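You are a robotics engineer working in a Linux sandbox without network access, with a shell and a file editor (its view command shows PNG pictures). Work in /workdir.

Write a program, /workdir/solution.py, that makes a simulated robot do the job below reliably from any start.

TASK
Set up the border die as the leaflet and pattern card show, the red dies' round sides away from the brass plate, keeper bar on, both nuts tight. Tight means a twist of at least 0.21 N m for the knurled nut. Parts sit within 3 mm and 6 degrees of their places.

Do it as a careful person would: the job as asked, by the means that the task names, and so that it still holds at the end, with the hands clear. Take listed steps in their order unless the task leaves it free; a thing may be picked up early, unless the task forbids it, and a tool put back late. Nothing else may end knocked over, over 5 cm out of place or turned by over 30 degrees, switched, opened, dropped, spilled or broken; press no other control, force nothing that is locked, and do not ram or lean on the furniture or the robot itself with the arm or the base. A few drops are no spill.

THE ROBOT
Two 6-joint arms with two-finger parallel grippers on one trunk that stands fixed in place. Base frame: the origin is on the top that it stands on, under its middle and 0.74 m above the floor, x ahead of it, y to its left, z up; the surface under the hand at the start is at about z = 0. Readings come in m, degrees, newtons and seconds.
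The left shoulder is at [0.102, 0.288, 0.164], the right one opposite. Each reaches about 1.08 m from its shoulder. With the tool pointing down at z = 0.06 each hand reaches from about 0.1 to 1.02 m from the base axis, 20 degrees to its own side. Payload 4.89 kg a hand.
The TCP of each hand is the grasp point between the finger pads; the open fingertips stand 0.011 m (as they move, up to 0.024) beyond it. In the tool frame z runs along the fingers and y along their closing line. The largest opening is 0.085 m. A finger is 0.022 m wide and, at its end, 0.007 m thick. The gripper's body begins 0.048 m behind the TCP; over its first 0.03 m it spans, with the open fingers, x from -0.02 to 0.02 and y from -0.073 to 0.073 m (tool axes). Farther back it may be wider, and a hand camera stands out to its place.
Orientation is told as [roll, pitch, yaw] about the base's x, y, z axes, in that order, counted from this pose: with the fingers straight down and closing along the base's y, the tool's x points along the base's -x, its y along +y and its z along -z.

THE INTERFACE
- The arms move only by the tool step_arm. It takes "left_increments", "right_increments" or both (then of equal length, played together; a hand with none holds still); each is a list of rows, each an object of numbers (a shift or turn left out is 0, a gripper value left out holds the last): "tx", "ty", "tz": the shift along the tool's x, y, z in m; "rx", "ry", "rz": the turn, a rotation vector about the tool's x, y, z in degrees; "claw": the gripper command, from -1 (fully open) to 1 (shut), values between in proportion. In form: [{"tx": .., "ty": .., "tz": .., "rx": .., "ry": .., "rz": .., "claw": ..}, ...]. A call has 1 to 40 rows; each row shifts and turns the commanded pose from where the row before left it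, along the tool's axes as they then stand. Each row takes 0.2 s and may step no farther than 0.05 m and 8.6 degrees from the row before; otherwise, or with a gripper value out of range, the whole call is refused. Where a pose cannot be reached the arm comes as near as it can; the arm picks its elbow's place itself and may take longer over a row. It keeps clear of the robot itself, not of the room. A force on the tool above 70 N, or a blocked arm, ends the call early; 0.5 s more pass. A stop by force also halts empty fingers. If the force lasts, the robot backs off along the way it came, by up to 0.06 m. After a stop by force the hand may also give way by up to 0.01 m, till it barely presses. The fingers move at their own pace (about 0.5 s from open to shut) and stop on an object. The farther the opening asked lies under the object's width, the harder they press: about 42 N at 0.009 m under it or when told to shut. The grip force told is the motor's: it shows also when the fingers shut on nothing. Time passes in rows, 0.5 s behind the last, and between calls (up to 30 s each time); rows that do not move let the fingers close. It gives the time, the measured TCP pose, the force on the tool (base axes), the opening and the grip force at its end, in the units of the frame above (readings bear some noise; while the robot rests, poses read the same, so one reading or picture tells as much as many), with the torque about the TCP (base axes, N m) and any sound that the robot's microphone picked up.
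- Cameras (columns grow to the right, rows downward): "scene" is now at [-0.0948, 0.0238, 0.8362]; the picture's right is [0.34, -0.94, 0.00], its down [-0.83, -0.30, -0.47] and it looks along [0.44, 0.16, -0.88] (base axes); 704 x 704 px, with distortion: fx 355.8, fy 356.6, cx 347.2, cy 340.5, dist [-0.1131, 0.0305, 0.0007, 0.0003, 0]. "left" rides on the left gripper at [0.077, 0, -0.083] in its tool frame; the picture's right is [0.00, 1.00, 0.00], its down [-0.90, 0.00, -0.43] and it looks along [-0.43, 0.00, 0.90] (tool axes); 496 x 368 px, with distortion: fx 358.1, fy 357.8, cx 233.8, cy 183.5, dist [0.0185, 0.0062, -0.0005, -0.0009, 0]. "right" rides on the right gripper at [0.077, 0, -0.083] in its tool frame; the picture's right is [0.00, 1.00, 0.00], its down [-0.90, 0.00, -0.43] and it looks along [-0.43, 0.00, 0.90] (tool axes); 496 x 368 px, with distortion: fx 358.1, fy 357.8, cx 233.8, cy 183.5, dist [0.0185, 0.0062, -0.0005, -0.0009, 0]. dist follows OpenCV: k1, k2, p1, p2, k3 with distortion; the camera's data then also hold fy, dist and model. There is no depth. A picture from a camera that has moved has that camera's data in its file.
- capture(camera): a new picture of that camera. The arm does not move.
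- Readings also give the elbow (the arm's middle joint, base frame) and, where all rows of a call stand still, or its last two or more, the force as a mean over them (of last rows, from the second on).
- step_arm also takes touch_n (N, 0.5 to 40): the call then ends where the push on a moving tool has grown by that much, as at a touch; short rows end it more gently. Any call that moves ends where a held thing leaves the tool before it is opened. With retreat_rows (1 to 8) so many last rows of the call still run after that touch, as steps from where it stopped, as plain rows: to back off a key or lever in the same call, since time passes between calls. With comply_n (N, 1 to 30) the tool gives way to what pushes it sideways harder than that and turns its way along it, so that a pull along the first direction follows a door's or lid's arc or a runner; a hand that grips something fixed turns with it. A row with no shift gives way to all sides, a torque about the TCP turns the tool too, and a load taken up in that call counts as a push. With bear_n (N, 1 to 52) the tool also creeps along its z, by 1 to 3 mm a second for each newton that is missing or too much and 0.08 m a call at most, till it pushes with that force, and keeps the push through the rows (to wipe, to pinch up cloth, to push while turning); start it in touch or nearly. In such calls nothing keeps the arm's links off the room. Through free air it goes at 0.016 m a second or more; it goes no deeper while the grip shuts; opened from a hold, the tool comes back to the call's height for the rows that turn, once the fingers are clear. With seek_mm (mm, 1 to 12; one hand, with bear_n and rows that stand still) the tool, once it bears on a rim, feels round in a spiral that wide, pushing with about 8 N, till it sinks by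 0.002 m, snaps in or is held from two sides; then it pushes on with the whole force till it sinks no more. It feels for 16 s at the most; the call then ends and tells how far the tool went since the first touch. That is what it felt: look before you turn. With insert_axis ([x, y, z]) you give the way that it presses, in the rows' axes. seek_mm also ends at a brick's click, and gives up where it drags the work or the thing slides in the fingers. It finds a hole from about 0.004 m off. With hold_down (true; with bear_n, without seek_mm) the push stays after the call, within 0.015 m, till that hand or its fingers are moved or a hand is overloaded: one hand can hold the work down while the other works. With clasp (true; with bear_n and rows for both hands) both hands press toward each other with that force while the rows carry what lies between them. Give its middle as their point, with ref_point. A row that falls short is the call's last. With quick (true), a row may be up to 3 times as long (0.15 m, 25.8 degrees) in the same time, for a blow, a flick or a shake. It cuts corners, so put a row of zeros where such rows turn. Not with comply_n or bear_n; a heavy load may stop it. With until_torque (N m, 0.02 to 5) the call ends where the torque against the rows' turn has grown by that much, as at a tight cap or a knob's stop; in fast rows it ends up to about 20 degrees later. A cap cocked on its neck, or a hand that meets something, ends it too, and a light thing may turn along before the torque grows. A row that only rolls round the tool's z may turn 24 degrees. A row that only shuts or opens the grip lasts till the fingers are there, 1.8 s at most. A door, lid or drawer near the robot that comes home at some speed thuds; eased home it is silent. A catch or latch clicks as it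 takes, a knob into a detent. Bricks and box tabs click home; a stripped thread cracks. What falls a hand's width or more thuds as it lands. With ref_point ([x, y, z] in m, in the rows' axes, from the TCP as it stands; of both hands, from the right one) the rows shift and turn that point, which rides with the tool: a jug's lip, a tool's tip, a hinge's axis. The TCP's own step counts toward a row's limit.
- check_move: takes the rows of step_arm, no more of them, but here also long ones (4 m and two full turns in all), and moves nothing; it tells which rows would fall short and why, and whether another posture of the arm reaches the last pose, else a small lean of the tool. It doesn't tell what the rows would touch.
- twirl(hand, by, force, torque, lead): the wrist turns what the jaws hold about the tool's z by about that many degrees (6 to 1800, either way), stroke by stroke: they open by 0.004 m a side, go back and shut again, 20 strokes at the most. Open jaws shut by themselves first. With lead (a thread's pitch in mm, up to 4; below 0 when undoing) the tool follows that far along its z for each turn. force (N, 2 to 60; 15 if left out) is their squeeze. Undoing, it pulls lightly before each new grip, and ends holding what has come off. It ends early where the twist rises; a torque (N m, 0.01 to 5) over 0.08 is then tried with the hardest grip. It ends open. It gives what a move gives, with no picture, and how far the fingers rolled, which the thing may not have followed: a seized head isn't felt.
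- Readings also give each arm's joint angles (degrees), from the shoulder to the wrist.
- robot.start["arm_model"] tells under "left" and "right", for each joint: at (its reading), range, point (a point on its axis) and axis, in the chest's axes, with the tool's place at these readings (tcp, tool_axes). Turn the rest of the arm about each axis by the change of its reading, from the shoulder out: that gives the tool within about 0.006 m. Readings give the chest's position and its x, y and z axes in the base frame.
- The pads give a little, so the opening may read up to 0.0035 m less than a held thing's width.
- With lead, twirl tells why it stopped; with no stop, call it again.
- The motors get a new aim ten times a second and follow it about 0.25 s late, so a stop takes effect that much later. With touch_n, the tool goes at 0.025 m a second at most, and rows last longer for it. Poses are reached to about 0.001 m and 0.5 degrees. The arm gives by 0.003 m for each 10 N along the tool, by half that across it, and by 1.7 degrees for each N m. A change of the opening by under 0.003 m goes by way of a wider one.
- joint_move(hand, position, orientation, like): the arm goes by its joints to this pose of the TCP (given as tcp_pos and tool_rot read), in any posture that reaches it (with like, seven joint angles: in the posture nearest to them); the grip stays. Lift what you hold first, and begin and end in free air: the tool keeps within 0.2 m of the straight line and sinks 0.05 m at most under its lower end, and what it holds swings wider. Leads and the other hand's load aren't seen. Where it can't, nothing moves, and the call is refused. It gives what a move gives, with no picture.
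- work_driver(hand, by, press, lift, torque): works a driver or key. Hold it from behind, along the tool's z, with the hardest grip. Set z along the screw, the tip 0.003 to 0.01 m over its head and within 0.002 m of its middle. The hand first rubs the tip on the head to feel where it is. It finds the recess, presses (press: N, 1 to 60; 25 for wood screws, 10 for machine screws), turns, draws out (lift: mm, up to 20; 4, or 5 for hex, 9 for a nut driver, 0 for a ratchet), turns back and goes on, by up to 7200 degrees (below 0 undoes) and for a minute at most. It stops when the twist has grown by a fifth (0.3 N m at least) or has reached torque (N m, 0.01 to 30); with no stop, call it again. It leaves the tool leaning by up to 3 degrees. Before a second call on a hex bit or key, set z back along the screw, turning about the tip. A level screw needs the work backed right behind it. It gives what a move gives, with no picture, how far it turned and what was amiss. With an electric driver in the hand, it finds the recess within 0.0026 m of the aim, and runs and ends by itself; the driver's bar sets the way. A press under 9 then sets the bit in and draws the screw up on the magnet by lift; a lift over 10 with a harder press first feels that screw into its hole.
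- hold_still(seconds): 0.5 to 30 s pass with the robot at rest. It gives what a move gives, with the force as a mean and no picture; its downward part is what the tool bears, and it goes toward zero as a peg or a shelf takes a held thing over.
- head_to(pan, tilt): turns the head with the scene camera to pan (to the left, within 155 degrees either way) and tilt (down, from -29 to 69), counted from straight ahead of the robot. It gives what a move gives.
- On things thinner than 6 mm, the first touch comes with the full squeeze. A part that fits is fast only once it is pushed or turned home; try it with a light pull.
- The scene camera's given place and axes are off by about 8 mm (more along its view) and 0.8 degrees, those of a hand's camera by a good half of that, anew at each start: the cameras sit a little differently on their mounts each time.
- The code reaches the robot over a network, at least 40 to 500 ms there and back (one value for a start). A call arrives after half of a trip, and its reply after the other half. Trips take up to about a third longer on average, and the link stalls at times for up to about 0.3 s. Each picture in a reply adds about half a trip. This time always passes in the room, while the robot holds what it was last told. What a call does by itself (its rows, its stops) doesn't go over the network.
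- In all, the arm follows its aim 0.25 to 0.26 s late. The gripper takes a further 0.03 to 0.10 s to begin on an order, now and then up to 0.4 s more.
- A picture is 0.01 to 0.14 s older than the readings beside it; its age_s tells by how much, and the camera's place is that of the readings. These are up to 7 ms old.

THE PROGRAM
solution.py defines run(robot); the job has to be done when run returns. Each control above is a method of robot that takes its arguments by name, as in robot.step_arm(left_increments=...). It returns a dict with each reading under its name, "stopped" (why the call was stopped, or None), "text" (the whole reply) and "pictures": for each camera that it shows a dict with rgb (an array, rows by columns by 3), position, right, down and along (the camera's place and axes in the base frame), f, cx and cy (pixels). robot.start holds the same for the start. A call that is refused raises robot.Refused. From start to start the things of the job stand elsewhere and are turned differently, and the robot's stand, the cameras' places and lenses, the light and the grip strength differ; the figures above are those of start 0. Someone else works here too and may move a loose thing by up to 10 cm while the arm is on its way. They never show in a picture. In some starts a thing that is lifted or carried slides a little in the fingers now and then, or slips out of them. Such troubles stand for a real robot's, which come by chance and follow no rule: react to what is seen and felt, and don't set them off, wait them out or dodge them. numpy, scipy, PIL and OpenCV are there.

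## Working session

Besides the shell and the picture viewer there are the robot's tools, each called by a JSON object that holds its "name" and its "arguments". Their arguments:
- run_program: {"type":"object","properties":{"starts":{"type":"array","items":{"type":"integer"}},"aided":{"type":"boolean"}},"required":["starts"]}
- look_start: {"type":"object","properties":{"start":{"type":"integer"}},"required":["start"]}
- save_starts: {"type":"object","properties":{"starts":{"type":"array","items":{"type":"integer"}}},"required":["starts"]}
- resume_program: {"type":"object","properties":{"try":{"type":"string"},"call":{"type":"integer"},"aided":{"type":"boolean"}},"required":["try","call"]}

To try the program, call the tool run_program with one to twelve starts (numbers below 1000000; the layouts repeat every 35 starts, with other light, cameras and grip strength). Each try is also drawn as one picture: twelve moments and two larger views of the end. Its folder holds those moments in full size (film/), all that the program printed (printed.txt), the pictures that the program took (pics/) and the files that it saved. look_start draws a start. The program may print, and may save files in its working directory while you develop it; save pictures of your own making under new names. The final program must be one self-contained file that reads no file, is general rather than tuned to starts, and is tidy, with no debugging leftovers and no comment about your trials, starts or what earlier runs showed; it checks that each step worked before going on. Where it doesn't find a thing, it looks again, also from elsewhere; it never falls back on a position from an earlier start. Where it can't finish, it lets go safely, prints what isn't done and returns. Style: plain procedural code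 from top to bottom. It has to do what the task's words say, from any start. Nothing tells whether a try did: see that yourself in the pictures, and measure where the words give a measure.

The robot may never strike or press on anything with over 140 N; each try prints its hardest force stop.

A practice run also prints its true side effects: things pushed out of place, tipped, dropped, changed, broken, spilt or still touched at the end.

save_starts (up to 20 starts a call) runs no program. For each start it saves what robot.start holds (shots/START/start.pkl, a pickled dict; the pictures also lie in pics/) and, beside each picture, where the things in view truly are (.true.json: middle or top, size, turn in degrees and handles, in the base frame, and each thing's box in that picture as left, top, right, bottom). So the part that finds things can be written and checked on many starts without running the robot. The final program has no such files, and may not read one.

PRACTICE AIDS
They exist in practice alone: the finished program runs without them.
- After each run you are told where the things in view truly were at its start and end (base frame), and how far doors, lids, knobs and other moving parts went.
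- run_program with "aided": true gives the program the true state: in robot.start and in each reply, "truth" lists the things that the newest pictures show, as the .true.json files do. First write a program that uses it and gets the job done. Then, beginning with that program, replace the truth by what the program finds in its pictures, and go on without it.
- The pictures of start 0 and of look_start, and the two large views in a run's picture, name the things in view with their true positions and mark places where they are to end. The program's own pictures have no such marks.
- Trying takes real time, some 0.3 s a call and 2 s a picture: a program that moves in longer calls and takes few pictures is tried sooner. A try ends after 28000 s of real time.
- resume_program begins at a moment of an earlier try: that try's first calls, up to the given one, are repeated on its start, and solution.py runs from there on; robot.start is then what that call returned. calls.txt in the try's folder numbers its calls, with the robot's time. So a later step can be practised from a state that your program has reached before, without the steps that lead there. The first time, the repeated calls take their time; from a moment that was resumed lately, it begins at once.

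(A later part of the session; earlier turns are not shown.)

```bash
cd /workdir && cat src/d_find.py src/e_fit.py
```

```text
# ---------------------------------------------------------------- finding things roughly

def best_on_map(grids, yaws, score_of):
    """Turns the maps so that each yaw in turn runs along their rows and scores them: the best (score, place, yaw)."""
    size, best = max(MAP_SHAPE), (-np.inf, None, None)
    for yaw in yaws:
        warp = cv2.getRotationMatrix2D((MAP_SHAPE[1] / 2, MAP_SHAPE[0] / 2), 90 - yaw, 1)
        warp[:, 2] += (size - np.array(MAP_SHAPE[::-1])) / 2
        _, peak, _, spot = cv2.minMaxLoc(score_of(*(cv2.warpAffine(grid, warp, (size, size)) for grid in grids)))
        if peak > best[0]:
            column, row = cv2.invertAffineTransform(warp) @ [*spot, 1]
            best = (peak, np.r_[MAP_CORNER + CELL * np.array([row, column]), 0], yaw)
    return best


def find_bar(body, wood, length, width):
    """The bar of this size on the map that has wood along both sides: (score, place, yaw)."""
    long, wide = int(length / CELL) | 1, int(width / CELL) | 1

    def score_of(inside, around):
        flank, shift = cv2.blur(around, (1, 5)), wide // 2 + 3
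        ridge = cv2.blur(inside, (1, wide)) * np.minimum(np.roll(flank, shift, 0), np.roll(flank, -shift, 0))
        return cv2.blur(ridge - 0.5 * cv2.blur(around, (1, wide)), (long, 1))

    return best_on_map((body, wood), np.arange(-180, 0, 1.5), score_of)


def find_sheets(job, view, holder):
    """The leaflet and the card, each by its foot: a straight edge of its length, with wood before it."""
    points, wood = map_points(0), cv2.morphologyEx(from_above(view, "wood", 0), cv2.MORPH_OPEN, disc(5))
    covered = cv2.morphologyEx((wood < 0.5).astype(np.uint8), cv2.MORPH_OPEN, disc(0.07 / CELL))
    paper = (1 - wood) * cv2.dilate(covered, disc(0.06 / CELL))
    paper *= (points[..., 0] > holder.place[0] + 0.06) & (points[..., 0] < job.far - 0.03) & (points[..., 1] > job.wall)
    sheets = []
    for size in SHEETS:
        def score_of(behind, before):
            step = np.roll(cv2.blur(behind, (1, 5)), 3, 0) * np.roll(cv2.blur(before, (1, 5)), -3, 0)
            return cv2.blur(step, (int(size[0] / CELL) | 1, 1))

        score, place, yaw = best_on_map((paper, wood), np.arange(-135, -45, 1.0), score_of)
        if score < 0.4:
            return None
        sheets.append(new_thing("sheet", place, turned(yaw)))
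        sheets[-1].size = size
        paper *= ~over_bar(sheets[-1], points, size[0] + 0.02, 0.1)
    return sheets


def find_holder(view):
    dark, wood = (from_above(view, colour, HOLDER_TOP * 0.6) for colour in ("dark", "wood"))
    score, place, yaw = find_bar(dark, wood, HOLDER_LENGTH + 0.016, HOLDER_WIDTH + 0.004)
    return new_thing("holder", place, turned(yaw)) if score > 0.25 else None


def find_keeper(job, view):
    points = map_points(KEEPER_TOP)
    pixels = project(view, points)
    holder = over_bar(job.holder, points, HOLDER_LENGTH + 0.06, HOLDER_WIDTH + 0.03)
    metal = sample(~view.masks["wood"] & (view.clear > 0) & (view.light > -0.35), pixels) * ~holder
    metal = cv2.morphologyEx(metal, cv2.MORPH_CLOSE, disc(5))
    wood = np.maximum(sample(view.masks["wood"], pixels) * (1 - metal), holder)
    score, place, yaw = find_bar(metal, wood, KEEPER_LENGTH, KEEPER_WIDTH)
    return new_thing("keeper", place, turned(yaw)) if score > 0.25 else None


def patches(view, mask, height, least, most):
    """The patches of a mask whose area is within these bounds at this height: (point, its pixel, all pixels)."""
    eye, axes = camera_of(view)
    count, labels, stats, middles = cv2.connectedComponentsWithStats(mask)
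    for label in range(1, count):
        left, top, wide, high, area = stats[label]
        if area < 8 or min(left, top, mask.shape[1] - left - wide, mask.shape[0] - top - high) < 1:
            continue
        point = point_at_height(view, middles[label], height)
        across = np.cross(point - eye, axes[:, 0])
        spans = np.array([across, np.cross(point - eye, across)])
        spans *= 1e-3 / np.linalg.norm(spans, axis=1)[:, None]
        pixel_area = 1e-6 / max(abs(np.linalg.det(project(view, point + spans) - project(view, point))), 1e-9)
        if least < area * pixel_area < most and max(wide, high) * np.sqrt(pixel_area) < 0.055:
            yield point, middles[label], np.argwhere(labels == label)[:, ::-1]


def shining_nuts(view):
    """Nuts whose tops mirror the lamp and so lose their colour: a dark bore in a bright disc."""
    for point, pixel, _ in patches(view, view.masks["bore"].astype(np.uint8), NUT_TOP, 20e-6, 110e-6):
        top, around = (project(view, ring(point, radius)) for radius in (0.0095, 0.02))
        disc_light, bore_light = sample(view.light, top), sample(view.light, [pixel])[0]
        if disc_light.min() > max(bore_light + 0.3, np.median(sample(view.light, around))):
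            yield point, pixel, np.repeat(top, 3, axis=0)


def find_blobs(view, kind):
    """Patches of this kind's colour and size, as things that stand on the table; each has its pixels."""
    mask = view.masks[kind].astype(np.uint8)
    if view.camera != "scene":
        cv2.drawContours(mask, cv2.findContours(mask, cv2.RETR_EXTERNAL, cv2.CHAIN_APPROX_SIMPLE)[0], -1, 1, cv2.FILLED)
        mask = cv2.morphologyEx(cv2.morphologyEx(mask, cv2.MORPH_OPEN, disc(3)), cv2.MORPH_CLOSE, disc(5))
    if kind == "nut":
        found = [*shining_nuts(view), *patches(view, mask, 0.009, 250e-6, 1300e-6)]
    else:
        found = patches(view, mask, HEAD_MIDDLE, 110e-6, 900e-6)
    blobs = []
    for point, pixel, pixels in found:
        if all(apart(point, blob.place) > 0.012 for blob in blobs):
            blobs.append(new_thing(kind, point * [1, 1, 0]))
            blobs[-1].pixel, blobs[-1].pixels = pixel, pixels
    return blobs


def note_walls(job, view):
    """The arms are kept within the right and the far edge of the table, as walls may stand behind them."""
    wood = cv2.morphologyEx((from_above(view, "wood", 0) > 0.5).astype(np.uint8), cv2.MORPH_OPEN, disc(7))
    _, labels, stats, _ = cv2.connectedComponentsWithStats(wood)
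    table = np.isin(labels, 1 + np.flatnonzero(stats[1:, cv2.CC_STAT_AREA] * CELL ** 2 > 0.02))
    job.wall = min(MAP_CORNER[1] + CELL * np.argmax(table.sum(axis=0) * CELL > 0.1), -0.54) - 0.02
    job.far = MAP_CORNER[0] + CELL * (MAP_SHAPE[0] - np.argmax(table.sum(axis=1)[::-1] * CELL > 0.1))


def from_sheets(job, points):
    """The least distance of these points from the leaflet and the card; below zero within or under one."""
    distances = []
    for sheet in job.sheets:
        along, back, up = ((np.atleast_2d(points) - sheet.place) @ sheet.axes).T
        length, depth, top = sheet.size
        distances.append(np.max([abs(along) - length / 2 - 0.005, 0.9 * (SHEET_LEAN * up - back), back - depth,
                                 up - top], axis=0))
    return np.min(distances)


def is_fixture(job, view, blob):
    """Whether a blob is a part that is already seated, the brass plate, the keeper's shine, a print or the robot."""
    for part in job.seated:
        middle = part.place + (0.009 if part.kind == "nut" else HEAD_MIDDLE + 0.004) * UP
        if part.kind == blob.kind and apart(point_at_height(view, blob.pixel, middle[2]), middle) < 0.015:
            return True
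    plate = new_thing("plate", point_of(job.holder, 0, -HOLDER_WIDTH / 2), job.holder.axes)
    if blob.kind in ("yellow", "nut") and over_bar(plate, point_at_height(view, blob.pixel, HOLDER_TOP / 2), 0.1, 0.014):
        return True
    if blob.kind == "white" and job.keeper and over_bar(job.keeper, blob.place, KEEPER_LENGTH + 0.03, KEEPER_WIDTH + 0.02):
        return True
    return (from_sheets(job, np.linspace(camera_of(view)[0], blob.place, 200)) < -0.004
            or blob.place[0] > job.far or blob.place[1] < job.wall or apart(blob.place, POLE) < 0.05
            or min(apart(blob.place, BASE[hand]) for hand in HANDS) < 0.085)


def loose_blobs(job, view, kind):
    """The loose parts of a kind in a picture. One that has fallen onto the holder is marked as astray."""
    found, margin = [], 0.01 * (kind in job.dropped)
    for blob in find_blobs(view, kind):
        blob.astray = over_bar(job.holder, blob.place, HOLDER_LENGTH + 2 * margin, HOLDER_WIDTH + margin)
        possible = kind in job.dropped if blob.astray else share(view, "wood", ring(blob.place, 0.027)) > 0.25
        if possible and not is_fixture(job, view, blob):
            found.append(blob)
    return found


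def forget(job, thing, within):
    job.things = [each for each in job.things if each.kind != thing.kind or apart(each.place, thing.place) > within]


def note_things(job, view):
    """Brings the list of loose dies and nuts up to date with a picture."""
    job.things = [thing for thing in job.things if share(view, "wood", ring(thing.place + 0.008 * UP, 0.011)) < 0.95]
    for kind in ("red", "yellow", "blue", "green", "white", "nut"):
        for new in loose_blobs(job, view, kind):
            if kind == "white" and any(old.kind in job.dropped and apart(old.place, new.place) < 0.035 for old in job.things):
                continue  # the steel shank of a lying die
            if view.camera != "scene":
                forget(job, new, 0.022)
            if not any(old.kind == kind and apart(old.place, new.place) <= 0.022 for old in job.things):
                job.things.append(new)


# ---------------------------------------------------------------- measuring things by their edges

def visible_edges(view, thing):
    """The points of a thing's edges that the camera sees, and the edges' normals in the picture."""
    model = MODELS[thing.kind]
    sight = (camera_of(view)[0] - thing.place) @ thing.axes - model[:, :3]
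    one, other = ((sight * model[:, i:i + 3]).sum(axis=1) > 0 for i in (6, 9))
    seen = np.where(model[:, 12] > 0, one ^ other, one | other)
    if thing.kind in PATTERN:
        head = np.array([[-0.0065, -0.0065, SHANK_TOP], [0.0065, 0.0065, DIE_TOP]])
        crossings = (head[:, None] - model[:, :3]) / (sight + 1e-9)
        enters, leaves = crossings.min(axis=0).max(axis=1), crossings.max(axis=0).min(axis=1)
        seen &= ~((0 < enters) & (enters < leaves))
    points = thing.place + model[seen, :3] @ thing.axes.T
    along = project(view, points + 1e-3 * model[seen, 3:6] @ thing.axes.T) - project(view, points)
    length = np.linalg.norm(along, axis=1)
    keep = length > 0.25 * np.median(length)
    return points[keep], along[keep, ::-1] * [-1, 1] / length[keep, None]


def best_match(view, guesses, shifts):
    """Of these guesses, each tried at each shift, the one whose edges the picture shows best."""
    across, down = (cv2.Sobel(view.image, cv2.CV_32F, *order, scale=1 / 8) for order in ((1, 0), (0, 1)))
    contrast = np.dstack([(across * across).sum(axis=2), 2 * (across * down).sum(axis=2),
                          (down * down).sum(axis=2), view.clear])
    best = None
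    for guess in guesses:
        points, normals = visible_edges(view, guess)
        values = sample(contrast, project(view, points + np.asarray(shifts)[:, None]))
        mix = np.c_[normals[:, 0] ** 2, normals[:, 0] * normals[:, 1], normals[:, 1] ** 2]
        aligned, total = (values[..., :3] * mix).sum(axis=2), values[..., 0] + values[..., 2] + 1e-6
        strength = np.sqrt(abs(aligned))
        scores = (((aligned / total) ** 4 * strength / (strength + 8) - 0.25) * values[..., 3]).sum(axis=1)
        if best is None or scores.max() > best.score:
            best = new_thing(guess.kind, guess.place + shifts[np.argmax(scores)], guess.axes)
            best.score = scores.max()
    return best


def shift_grid(first, second, step):
    """Shifts from -first to first and from -second to second (two vectors)."""
    counts = [2 * int(np.linalg.norm(vector) / step) + 1 for vector in (first, second)]
    return np.array([a * np.asarray(first) + b * np.asarray(second)
                     for a in np.linspace(-1, 1, counts[0]) for b in np.linspace(-1, 1, counts[1])])


def edge_offsets(view, points, normals, reach):
    """How many pixels along its normal each point lies from an edge, whether it has one, and whether it is in view."""
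    pixels, steps = project(view, points), np.arange(-reach - 1, reach + 1.01, 0.5)
    across = pixels[:, None] + normals[:, None] * steps[:, None]
    profile = sum(sample(view.image, across + side * normals[:, None, ::-1] * [-1, 1]) for side in (-1, 0, 1)) / 3
    slope, steps = np.linalg.norm(profile[:, 2:] - profile[:, :-2], axis=2), steps[1:-1]
    peak = np.argmax((slope * np.exp(-0.5 * (steps / reach) ** 2))[:, 1:-1], axis=1) + 1
    before, top, after = (slope[np.arange(len(peak)), peak + i] for i in (-1, 0, 1))
    offsets = steps[peak] + 0.5 * np.clip(0.5 * (before - after) / (before - 2 * top + after - 1e-9), -1, 1)
    in_view = sample(view.clear, pixels) > 0.99
    return offsets, in_view & (top >= before) & (top >= after) & (top > 4), in_view


def refine(views, thing, leeway, frame=np.eye(3), mount_leeway=(0,) * 6):
    """Fits a thing's pose, and the camera's mount if that has leeway, to the edges in the pictures.

    A leeway tells how far a pose may be off: three shifts and three turns (radians) in the frame's axes.
    The thing's support is the number of edge points that show where they should, its quality their share.
    """
    scale, change = np.r_[leeway, mount_leeway], np.zeros(12)
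    for reach in (3, 3, 2, 2, 1.5, 1.5):
        slopes, offsets, in_view = [], [], 0
        for view in views:
            points, normals = visible_edges(view, thing)
            offset, found, seen = edge_offsets(view, points, normals, reach)
            pull = np.stack([((project(view, points + 1e-4 * axis) - project(view, points)) * normals).sum(axis=1)
                             for axis in np.eye(3)], axis=1) / 1e-4
            eye, axes = camera_of(view)
            slopes.append(np.hstack([pull @ frame, np.cross(points - thing.place, pull) @ frame,
                                     -pull @ axes, -np.cross(points - eye, pull) @ axes])[found] * scale)
            offsets.append(offset[found])
            in_view += seen.sum()
        slopes, offsets, step = np.vstack(slopes), np.concatenate(offsets), np.zeros(12)
        for width in (reach / 2, reach / 3, 0.5, 0.4):
            weights = 1 / (1 + ((offsets - slopes @ step) / width) ** 2)
            step = np.linalg.solve((slopes.T * weights) @ slopes + np.eye(12), (slopes.T * weights) @ offsets - change)
        change += step
        thing.support = (abs(offsets - slopes @ step) < 1).sum()
        thing.quality = thing.support / max(in_view, 40)
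        step = step * scale
        thing.place = thing.place + frame @ step[:3]
        thing.axes = Rotation.from_rotvec(frame @ step[3:6]).as_matrix() @ thing.axes
        views[0].mount[:] += step[6:]
    thing.measured = True
    return thing


ON_TABLE = (0.01, 0.01, 0.0003, 0, 0, 0.2)


def measure_bar(view, bar, table, pitches=4):
    """The pose of a bar that lies at this height, near this one or up to so many pockets along from it."""
    guesses = [new_thing(bar.kind, np.r_[bar.place[:2], table], turned(yaw_of(bar) + turn))
               for turn in np.arange(-4, 4.1, 1)]
    step = (camera_of(view)[0][2] - table) / view.lens[0] * 2
    bar = best_match(view, guesses, shift_grid(0.015 * bar.axes[:, 0], 0.024 * bar.axes[:, 1], step))
    bar = refine([view], bar, ON_TABLE)
    bar = best_match(view, [bar], PITCH * np.arange(-pitches, pitches + 1)[:, None] * bar.axes[:, 0])
    return refine([view], bar, ON_TABLE)


def turn_to_arc(view, die):
    """Turns a red die by quarters, so that its round side is where the white arc on its top bulges."""
    arc = np.array([heading(angle) for angle in range(10, 171, 10)])
    shifts = shift_grid([0.001, 0, 0], [0, 0.001, 0], 0.00033)[:, None] + DIE_TOP * UP
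    options, contrasts = [die.axes @ turned(quarter) for quarter in (0, 90, 180, 270)], []
    for axes in options:
        on, within, opposite = (sample(view.light, project(view, die.place + (radius * arc + shifts) @ axes.T))
                                for radius in (0.0055, 0.003, -0.005))
        contrasts.append((np.percentile(on - within, 25, axis=1) + (on - opposite).mean(axis=1)).max())
    print("   arc", np.round(contrasts, 2))  #D
    return new_thing("red", die.place, options[np.argmax(contrasts)])


def head_overlap(view, die):
    """How well a die's head, at this pose, agrees with the patch of its colour (1 at best)."""
    corners = [point_of(die, x, y, z) for x, y in box_outline(HEAD_WIDTH, HEAD_WIDTH) for z in (SHANK_TOP, DIE_TOP)]
    head = cv2.fillConvexPoly(np.zeros(view.light.shape, np.uint8),
                              cv2.convexHull(project(view, corners).round().astype(np.int32)), 1) > 0
    _, labels = cv2.connectedComponents(view.masks[die.kind].astype(np.uint8))
    patch = np.isin(labels, labels[head]) & (labels > 0)
    return (head & patch).sum() / max((head | patch).sum(), 1)


def measure_small(view, blob, table):
    """The pose of the nut, or of the standing or lying die, that shows as this blob."""
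    shifts = shift_grid([0.004, 0, 0], [0, 0.004, 0], 0.00066)
    foot = np.r_[blob.place[:2], table]
    if blob.kind == "nut":
        return refine([view], best_match(view, [new_thing("nut", foot)], 2 * shifts), (0.01, 0.01, 0.0003, 0, 0, 0))
    head = point_at_height(view, project(view, blob.place + HEAD_MIDDLE * UP)[0], table + SHANK_WIDTH / 2)
    standing = [new_thing(blob.kind, foot, turned(yaw)) for yaw in range(0, 360 if blob.kind == "red" else 90, 6)]
    lying = [new_thing(blob.kind, head - HEAD_MIDDLE * heading(yaw), turned(yaw, 90)) for yaw in range(0, 360, 6)]
    standing, lying = (refine([view], best_match(view, guesses, shifts), ON_TABLE) for guesses in (standing, lying))
    print("   stand/lie", [(round(d.score, 1), round(d.quality, 2), round(head_overlap(view, d), 2)) for d in (standing, lying)])  #D
    if lying.score * head_overlap(view, lying) > 1.2 * standing.score * head_overlap(view, standing):
        return lying
    return refine([view], turn_to_arc(view, standing), ON_TABLE) if blob.kind == "red" else standing


def measure(job, view, thing):
    """The thing as this picture shows it, also if it has been moved meanwhile; None if it doesn't show."""
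    table = job.holder.place[2]
    if thing.kind == "keeper":
        fits = [measure_bar(view, rough, table) for rough in (thing, find_keeper(job, view)) if rough]
        found = max(fits, key=lambda fit: fit.support * (apart(fit.place, job.holder.place) > 0.02))
    else:
        blobs = [blob for blob in loose_blobs(job, view, thing.kind) if not blob.astray]
        blob = min(blobs, key=lambda each: apart(each.place, thing.place), default=None)
        found = measure_small(view, thing, table) if blob is None or apart(blob.place, thing.place) > 0.02 else None
        if blob and (found is None or found.quality < 0.5):
            found = measure_small(view, blob, table)
        elif found.quality < 0.5:
            return None
    print("   measured", found.kind, found.place.round(4), round(yaw_of(found), 1), "up", found.axes[2, 2].round(2), "q", round(found.quality, 2))  #D
    return found if found.quality > (0.4 if thing.kind == "keeper" else 0.3) else None


def measure_astray(views, blobs):
    """A part in any posture, from its blobs in two views from above. It counts as standing under its top,
    its x runs along its blob, and its stretch tells how much longer than wide that is."""
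    heights = np.arange(0.008, 0.1, 0.0005)
    points = [np.array([point_at_height(view, blob.pixel, z) for z in heights]) for view, blob in zip(views, blobs)]
    gaps = apart(*points)
    top = np.mean(points, axis=0)[np.argmin(gaps)]
    outline = np.array([point_at_height(views[0], pixel, top[2])[:2] for pixel in blobs[0].pixels[::3]])
    spreads, directions = np.linalg.eigh(np.cov(outline.T))
    tall = NUT_TOP if blobs[0].kind == "nut" else DIE_TOP
    thing = new_thing(blobs[0].kind, top - tall * UP, turned(bearing(directions[:, 1])), True)
    thing.astray, thing.stretch = True, np.sqrt(spreads[1] / spreads[0])
    print("   astray", top.round(4), round(yaw_of(thing)), round(thing.stretch, 2), "gap", gaps.min().round(4))  #D
    return thing if gaps.min() < 0.004 else None
```

```bash
cd /workdir && cat src/f_move.py src/z_dev.py
```

```text
# ---------------------------------------------------------------- room for the arm

def gripper_points(opening):
    """Points on the skin of the fingers, the gripper's body, its camera and the wrist, in the tool frame."""
    inner = opening / 2
    tip = FINGERTIP - 0.013 * max(0.0, (opening - 0.035) / 0.05) ** 1.5
    points = [(x, y, z) for x in (0.05, 0.075, 0.1) for y in (-0.025, 0, 0.025) for z in (-0.065, -0.11)]
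    for z in np.r_[np.linspace(tip, 0.003, 4), np.arange(-0.005, -0.11, -0.008)]:
        thick = np.interp(z, (-0.036, -0.013), (0.02, PAD_HALF))
        outer = np.interp(z, (-0.07, -0.048, -0.036, -0.023, -0.013, tip - 0.008, tip),
                          (0.075, max(0.06, inner + 0.035), *(inner + np.array([0.038, 0.033, 0.014, 0.012, 0.0075]))))
        points += [(x, side * outer, z) for x in (-thick, 0, thick) for side in (-1, 1)]
        points += [(x, side * (inner if z > -0.04 else outer / 3), z) for x in (-thick, thick) for side in (-1, 1)]
    for z in np.arange(-0.08, -0.26, -0.018):
        points += [np.interp(z, (-0.25, -0.17), (0.065, 0.047)) * heading(angle) + z * UP for angle in range(0, 360, 30)]
    return np.array(points)


def arm_shape(hand, pose):
    """The bearing of the arm's plane, its wrist's distance from the base, its stretch, and where its joints are."""
    along = tool_axes(*pose[3:])[:, 2]
    wrist = pose[:3] - 0.242 * along
    shoulder = np.r_[BASE[hand], 0.164]
    radius = apart(wrist, shoulder)
    plane = bearing(wrist - shoulder) + SIDE[hand] * np.degrees(np.arcsin(min(1.0, 0.133 / radius)))
    link = np.cross(heading(plane + 90), along)
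    end = wrist + 0.1 * link / np.linalg.norm(link) - shoulder
    out, up = end @ heading(plane), end[2]
    stretch = np.hypot(out, up)
    rise = np.arctan2(up, out) + np.arccos(np.clip((0.425 ** 2 + stretch ** 2 - 0.392 ** 2) / (0.85 * stretch), -1, 1))
    elbow = shoulder + 0.425 * (np.cos(rise) * heading(plane) + np.sin(rise) * UP)
    return SimpleNamespace(plane=plane, radius=radius, stretch=stretch, elbow=elbow,
                           wrist=np.linspace(shoulder + out * heading(plane) + up * UP, shoulder + end, 4))


def obstacles(job, hand, but=None):
    """What is in a hand's way, as upright cylinders (x, y, radius, top); the other arm counts as parked."""
    other = BASE[HANDS[hand == "left"]]
    found = POLE_PARTS + [(*BASE[hand], 0.075, 0.25), (*other, 0.075, 1.0), (*other * [0.8, 0.67], 0.07, 1.0)]
    for x in np.linspace(-0.162, 0.162, 37):
        found += [(*point_of(job.holder, x, y)[:2], 0.012, HOLDER_TOP) for y in (-0.017, 0, 0.017)]
    for side in (-1, 1):
        found += [(*point_of(job.holder, side * STUD_X)[:2], 0.013, STUD_TOP),
                  (*point_of(job.holder, side * 0.185)[:2], 0.014, 0.012)]
    loose = [thing for thing in job.things + [job.keeper]
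             if thing and not (but and thing.kind == but.kind and apart(thing.place, head_of(but)) < 0.025)]
    for thing in loose + job.seated:
        foot = HOLDER_TOP if thing.astray else thing.place[2]
        if thing.kind == "keeper":
            found += [(*point_of(thing, x)[:2], 0.018, foot + KEEPER_TOP) for x in np.linspace(-0.155, 0.155, 32)]
        elif thing.kind == "nut":
            found.append((*thing.place[:2], 0.015, foot + NUT_TOP))
        else:
            found.append((*thing.place[:2], 0.0095 if foot > 0.005 else 0.013, foot + DIE_TOP))
    return np.array(found)


def room_at(job, cylinders, points):
    """The least distance of these points from the things, the leaflet, the card and the walls."""
    cylinders = cylinders[cylinders[:, 3] > points[:, 2].min() - 0.03]
    beside = cdist(points[:, :2], cylinders[:, :2]) - cylinders[:, 2]
    things = np.maximum(beside, points[:, 2:] - cylinders[:, 3]).min(initial=1)
    return min(things, from_sheets(job, points), points[:, 1].min() - job.wall, job.far - points[:, 0].max())


def room_for(job, hand, pose, points, cylinders):
    """The room that the arm has at this pose; below zero if it would touch something or is out of reach."""
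    arm = arm_shape(hand, pose)
    if arm.radius < 0.2 or arm.stretch > 0.805 or abs(arm.plane) > 165:
        return -1.0
    under_wrist, on_table = arm.wrist - WRIST_RADIUS * UP, cylinders[cylinders[:, 3] < 0.15]
    return min(room_at(job, cylinders, pose[:3] + points @ tool_axes(*pose[3:]).T),
               room_at(job, on_table + [0, 0, 0.07, 0], under_wrist), under_wrist[0, 2],
               min(arm.elbow[1], arm.wrist[0, 1]) - 0.07 - job.wall)


# ---------------------------------------------------------------- moving

def pose_of(job, hand):
    _, tilt, yaw = job.now[hand + "_tool_rot"]
    return unwound(hand, np.r_[job.now[hand + "_tcp_pos"], yaw, tilt])


def unwound(hand, pose):
    """The pose with its yaw counted the way that the wrist can turn."""
    plane = arm_shape(hand, pose).plane
    return np.r_[pose[:3], plane + wrap(pose[3] - plane), pose[4]]


def raised(pose, by):
    return pose + [0, 0, by, 0, 0]


def backed(pose, by):
    return np.r_[pose[:3] - by * tool_axes(*pose[3:])[:, 2], pose[3:]]


def poses_along(corners, step=0.04, turn=8.0):
    poses = []
    for start, end in zip(corners, corners[1:]):
        count = int(max(np.linalg.norm((end - start)[:3]) / step, np.linalg.norm((end - start)[3:]) / turn)) + 1
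        poses += [start + (end - start) * (i + 1) / count for i in range(count)]
    return poses


def rows_through(job, hand, poses):
    roll, tilt, yaw = job.now[hand + "_tool_rot"]
    place, axes, rows = np.array(job.now[hand + "_tcp_pos"]), tool_axes(yaw, tilt, roll), []
    for pose in poses:
        next_axes = tool_axes(*pose[3:])
        row = np.r_[(pose[:3] - place) @ axes, Rotation.from_matrix(axes.T @ next_axes).as_rotvec(degrees=True)]
        rows.append(dict(zip(("tx", "ty", "tz", "rx", "ry", "rz"), row.tolist())))
        place, axes = pose[:3], next_axes
    return rows


def play(job, hand, rows, **options):
    job.now = job.robot.step_arm(**{hand + "_increments": rows}, **options)
    return job.now["stopped"] is None


def claw_for(opening):
    return float(np.clip(1 - 2 * opening / 0.085, -1, 1))


def set_opening(job, hand, opening):
    play(job, hand, [{"claw": claw_for(opening)}])
    return job.now[hand + "_grip_width"]


def drive(job, hand, corners, step=0.04, rest=0, opening=None, **options):
    """Moves through the corners; tells whether the hand got to the last one."""
    rows = rows_through(job, hand, poses_along([pose_of(job, hand)] + list(corners), step)) + [{}] * rest
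    if opening is not None:
        rows[0]["claw"] = claw_for(opening)
    for first in range(0, len(rows), 40):
        if not play(job, hand, rows[first:first + 40], **options):
            return False
    return np.linalg.norm((pose_of(job, hand) - corners[-1])[:3]) < 0.02


def move(job, hand, pose, **options):
    """A straight move that turns the hand the short way."""
    yaw = pose_of(job, hand)[3]
    return drive(job, hand, [np.r_[pose[:3], yaw + wrap(pose[3] - yaw), pose[4]]], **options)


def settle(job, hand, pose):
    """Moves gently to a pose and corrects what is left of the error; gives up at a touch."""
    for _ in range(4):
        if not move(job, hand, pose, step=0.01, touch_n=10):
            return False
        error = pose_of(job, hand) - pose
        if apart(error, [0, 0]) < 0.0004 and abs(error[2]) < 0.001 and abs(wrap(error[3])) < 0.3:
            break
    return True


def rows_short(job, hand, corners):
    """How many rows of this way remain from the first one that the arm can't do; zero if it can do all."""
    rows = rows_through(job, hand, poses_along([pose_of(job, hand)] + list(corners), 0.4, 90))
    short = re.search(r"fall short\D*(\d*)", job.robot.check_move(**{hand + "_increments": rows})["text"])
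    return max(1, len(rows) + 1 - int(short[1] or 1)) if short else 0


def in_the_open(job, pose):
    """The pose, shifted away from the pole, the arms' bases and the leaflet to where the hand can turn."""
    place = pose[:2] - [max(0, 0.14 - from_sheets(job, pose[:3] * [1, 1, 0])) * (pose[2] < 0.3), 0]
    for middle, distance in ((POLE, 0.2), (BASE["left"], 0.32), (BASE["right"], 0.32)):
        place = middle + (place - middle) * max(1, distance / apart(place, middle))
    return np.r_[place, pose[2:]]


def routes(job, hand, start, end):
    """Ways from one pose to another: straight, by the open, or round the arm's base; low ones first."""
    azimuth = (bearing(start[:2] - BASE[hand]) + bearing(end[:2] - BASE[hand])) / 2
    for height in (CARRY_HEIGHT, 0.22, 0.36):
        up, down = (raised(pose, max(0, height - pose[2])) for pose in (start, end))
        out, back = in_the_open(job, up), in_the_open(job, down)
        yield [up, down, end]
        yield [up, out, back, down, end]
        for hub in (BASE[hand] + 0.36 * heading(azimuth)[:2], [0.3, 0.25 * BASE[hand][1]]):
            yield [up, out, np.r_[hub, (out + back)[2:] / 2], back, down, end]
            yield [up, out, np.r_[hub, out[2:]], np.r_[hub, back[2:]], back, down, end]


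def find_route(job, hand, end, points, cylinders, onward=()):
    """The corners of a free way to a pose from which the onward poses are in reach too, or None."""
    start, end = pose_of(job, hand), unwound(hand, end)
    onward = [np.r_[pose[:3], end[3] + wrap(pose[3] - end[3]), pose[4]] for pose in onward]
    needed = min(0.008, room_for(job, hand, start, points, cylinders) - 0.002,
                 room_for(job, hand, end, points, cylinders) - 0.002)
    refusals = 0
    for route in routes(job, hand, start, end):
        corners = [b for a, b in zip([start] + route, route) if abs(b - a).max() > 0.002] or [end]
        if all(room_for(job, hand, pose, points, cylinders) > needed for pose in poses_along([start] + corners, 0.03, 15)):
            short, refusals = rows_short(job, hand, corners + onward), refusals + 1
            if not short:
                return corners
            if short <= len(onward) or refusals == 7:
                break
    return None


def travel(job, hand, poses, opening):
    """Takes an empty hand to the first of these poses that it can get to."""
    points, cylinders = gripper_points(opening), obstacles(job, hand)
    for pose in poses:
        route = room_for(job, hand, pose, points, cylinders) > 0.01 and find_route(job, hand, pose, points, cylinders)
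        if route:
            return drive(job, hand, route, rest=2, opening=opening)
    return False


def unfold(job, hand):
    """Frees an arm that is folded so close to the robot that it can't lift its hand straight up."""
    pose, cylinders = pose_of(job, hand), obstacles(job, hand)
    points, outward = gripper_points(job.now[hand + "_grip_width"]), bearing(pose[:2] - BASE[hand])
    needed = min(0.004, room_for(job, hand, pose, points, cylinders) - 0.002)
    for reach, rise, turn in product((0.02, 0.05, 0.1), (0.06, 0.02), (0, 45, -45, 90, -90, 180)):
        aside = pose + np.r_[reach * heading(outward + turn) + rise * UP, 0, 0]
        way = [aside, raised(aside, 0.1)]
        if (all(room_for(job, hand, each, points, cylinders) > needed for each in poses_along([pose] + way, 0.01))
                and not rows_short(job, hand, way)):
            return drive(job, hand, way)
    return False


def park(job, hand, outward=-5):
    """Stands an arm upright over its base, out of the other arm's way and out of the head's view."""
    poses = [np.r_[BASE[hand] + 0.3 * heading(SIDE[hand] * (angle - 26))[:2], 0.62, SIDE[hand] * angle, 0]
             for angle in (outward, 20, -5, -20)]
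    job.parked[hand] = travel(job, hand, poses, 0.05) or (unfold(job, hand) and travel(job, hand, poses, 0.05))


def look_at(job, hand, point, distance, attitudes):
    """A picture of a point from that far, at the first of the attitudes (yaw, tilt) that is in reach."""
    poses = [np.r_[point - tool_axes(*attitude) @ (CAMERA_PLACE + distance * CAMERA_VIEW), attitude]
             for attitude in attitudes]
    return look(job, hand) if travel(job, hand, poses, 0.085) else None




# ---- development only
import pickle, time as _time
DEV = SimpleNamespace(n=0, log=None)
np.set_printoptions(suppress=True, linewidth=250, legacy="1.25")


def dev_view(job, view, thing=0):
    if not hasattr(view, "n"):
        view.n = DEV.n
        pickle.dump(dict(pic=DEV.pic, camera=view.camera, place=view.given_place, mount=view.mount.copy(), truth=DEV.truth,
                         clear=np.packbits(view.clear > 0), holder=job.holder, seated=job.seated, dropped=job.dropped, wall=job.wall, sheets=job.sheets, far=job.far,
                         now={k: v for k, v in job.now.items() if k != "pictures"}), open("v%03d.pkl" % view.n, "wb"))
    if thing != 0 or view.camera == "scene":
        im = cv2.resize(view.image[:, :, ::-1].astype(np.uint8), None, fx=2, fy=2, interpolation=cv2.INTER_CUBIC)
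        dot = lambda P, c: [cv2.circle(im, tuple(int(x) for x in (u + .5) * 2), 1, c, -1) for u in project(view, P)]
        if thing:
            dot(visible_edges(view, thing)[0], (0, 255, 0))
        for t in job.things:
            dot(ring(t.place, .014), (255, 0, 255))
        if view.camera == "scene":
            y = MAP_CORNER[1] + CELL * np.arange(MAP_SHAPE[1])
            [dot(np.array([point_of(s, u * s.size[0], z * SHEET_LEAN, z) for u in np.linspace(-.5, .5, 40) for z in (0, s.size[2])]), (0, 0, 255)) for s in job.sheets]; dot(np.c_[y, job.wall + 0 * y, 0 * y], (255, 0, 0))
            for b in (job.holder, job.keeper):
                if b: dot(visible_edges(view, b)[0], (0, 255, 0))
        cs, _ = cv2.findContours((view.clear > 0).astype(np.uint8), cv2.RETR_LIST, cv2.CHAIN_APPROX_SIMPLE)
        cv2.drawContours(im, [c * 2 for c in cs], -1, (255, 255, 0), 1)
        cv2.imwrite("d%03d.jpg" % view.n, im)
        if thing and DEV.truth:
            c = [t for t in DEV.truth if t["name"][:3] == {"nut": "knu"}.get(thing.kind, thing.kind[:3])]
            if c:
                t = min(c, key=lambda t: apart(t["centre"], thing.place))
                mid = point_of(thing, 0, 0, {"nut": .0065, "keeper": .005}.get(thing.kind, .025))
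                print("   vs truth #%d" % view.n, ((mid - t["centre"]) * 1000).round(1), "yaw", round(wrap(yaw_of(thing) - t["yaw"], {"red": 360, "keeper": 180}.get(thing.kind, 90)), 1), "tilt", t["tilt"])


def dev_nuts(job, hand):
    if not DEV.truth: return ""
    r = job.robot.capture(camera=hand)
    return [(t["centre"][2], t["yaw"]) for t in r["truth"] if t["name"][:3] == "knu" and apart(t["centre"], job.now[hand + "_tcp_pos"]) < .03]


def dev_hold(job, thing, axes):
    c = [t for t in DEV.truth or [] if t["name"][:3] == {"nut": "knu"}.get(thing.kind, thing.kind[:3])]
    if c:
        t = min(c, key=lambda t: np.linalg.norm(t["centre"] - thing.place))
        mid = point_of(thing, 0, 0, {"nut": .0065, "keeper": .005}.get(thing.kind, .025))
        print("   true slide", (((t["centre"] - mid) @ axes) * 1000).round(1), "tilt", t["tilt"])


def _wrap(robot):
    w = SimpleNamespace(start=robot.start, Refused=robot.Refused)
    def make(name):
        def call(**kw):
            r = getattr(robot, name)(**kw); DEV.n += 1
            if name == "capture":
                DEV.pic = r["pictures"][kw["camera"]]; DEV.truth = r.get("truth")
            elif name == "check_move":
                if "fall short" in r["text"]: DEV.log.write("%d check %s\n" % (DEV.n, r["text"][:130].replace("\n", " ")))
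            else:
                h = kw.get("hand") or ("left" if "left_increments" in kw else "right")
                DEV.log.write("%d %s %s t=%s %s %s F%s M%s w=%s g=%s %s %s | %s\n" % (DEV.n, name, h, r["time"], r[h + "_tcp_pos"], r[h + "_tool_rot"], r[h + "_ft_force"], r[h + "_moment"], r[h + "_grip_width"], r[h + "_finger_force"],
                              {k: (len(v) if isinstance(v, list) else v) for k, v in kw.items()}, r["stopped"], r["text"].split("head pan")[1][22:].strip()))
                if r["stopped"] and "touch_n" not in kw and "seek_mm" not in kw: print("  !! call", DEV.n, r["stopped"])
            DEV.log.flush()
            return r
        return call
    for name in ("step_arm", "capture", "check_move", "twirl", "head_to", "hold_still", "joint_move"):
        setattr(w, name, make(name))
    return w


_run = run


def run(robot):
    DEV.log = open("log.txt", "w"); t = _time.process_time()
    import sys
    out, sys.stdout = sys.stdout, open("dev.txt", "w", buffering=1)
    try:
        _run(_wrap(robot))
    finally:
        sys.stdout.close(); sys.stdout = out
    print("calls", DEV.n, "cpu", round(_time.process_time() - t), [l[:90] for l in open("dev.txt") if l.startswith("Stopped")])


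# deliberate drops, to practise the recovery
DROPS = {"keeper": (1, 6), "seed": 1, "stop": 1}  #DROPS
_carry = carry


def carry(job, grasp, targets):
    before = pose_of(job, grasp.hand)
    target = _carry(job, grasp, targets)
    if not hasattr(DEV, "rng"):
        DEV.rng = np.random.default_rng(int(abs(job.robot.start["left_tcp_pos"][0]) * 1e4) + DROPS.get("seed", 0)); DEV.drops = {}
    kind = grasp.thing.kind if grasp.thing.kind in ("nut", "keeper") else "die"
    chance, most = DROPS.get(kind, (0, 0))
    if target and target[0][2] > 0.005 and DEV.drops.get(kind, 0) < most and DEV.rng.random() < chance:
        DEV.drops[kind] = DEV.drops.get(kind, 0) + 1
        pose = pose_of(job, grasp.hand)
        off = np.r_[DEV.rng.uniform(-1, 1, 2) * ([0.04, 0.03] if kind == "keeper" else [0.025, 0.04]), 0, DEV.rng.uniform(-1, 1) * (20 if kind == "keeper" else 40), 0]
        if kind == "keeper":
            off = (before - pose) * [1, 1, 0, 1, 0]
            off *= DEV.rng.uniform(0, min(1, 0.06 / max(0.06, abs(off[0])))) * (DEV.rng.random() < .85)
        if abs((pose + off)[3] - arm_shape(grasp.hand, pose + off).plane) > 165: off[3] *= -1
        drive(job, grasp.hand, [pose + off])
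        set_opening(job, grasp.hand, 0.05); play(job, grasp.hand, [{}] * 5); set_opening(job, grasp.hand, 0)
        r = job.robot.capture(camera="scene")
        print("  DROP", kind, off.round(3), [(t["centre"], t["yaw"], t["tilt"]) for t in r.get("truth") or [] if t["name"][:3] == {"nut": "knu"}.get(grasp.thing.kind, grasp.thing.kind[:3]) and apart(t["centre"], pose) < .2])
        if kind == "keeper":
            move(job, grasp.hand, raised(pose, .15)); cv2.imwrite("drop%d.jpg" % DEV.drops[kind], job.robot.capture(camera=grasp.hand)["pictures"][grasp.hand]["rgb"][:, :, ::-1]); move(job, grasp.hand, pose + off)
            if DROPS.get("stop"):
                t = [t for t in job.robot.capture(camera=grasp.hand)["truth"] if t["name"][:3] == "kee"]
                print("  DROP ->", [(x["centre"], x["yaw"], x["tilt"]) for x in t])
                if not t or t[0]["centre"][2] > .007: raise RuntimeError("astray")
        return None
    return target


# state dumps, to resume from the start of a step
RESUME = None  #RESUME
_fit_part, _get_ready = fit_part, get_ready


def fit_part(job, name, *rest):
    if name in job.done:
        return
    if not RESUME:
        pickle.dump((DEV.n, {k: v for k, v in vars(job).items() if k not in ("robot", "now")}), open("j%02d.pkl" % len(job.done), "wb"))
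    _fit_part(job, name, *rest)
    if RESUME and name == LAST_STEP:
        raise RuntimeError("enough")


LAST_STEP = None  #LAST


def get_ready(job):
    if not RESUME:
        return _get_ready(job)
    import base64
    vars(job).update(pickle.loads(base64.b64decode(RESUME))[1])
```

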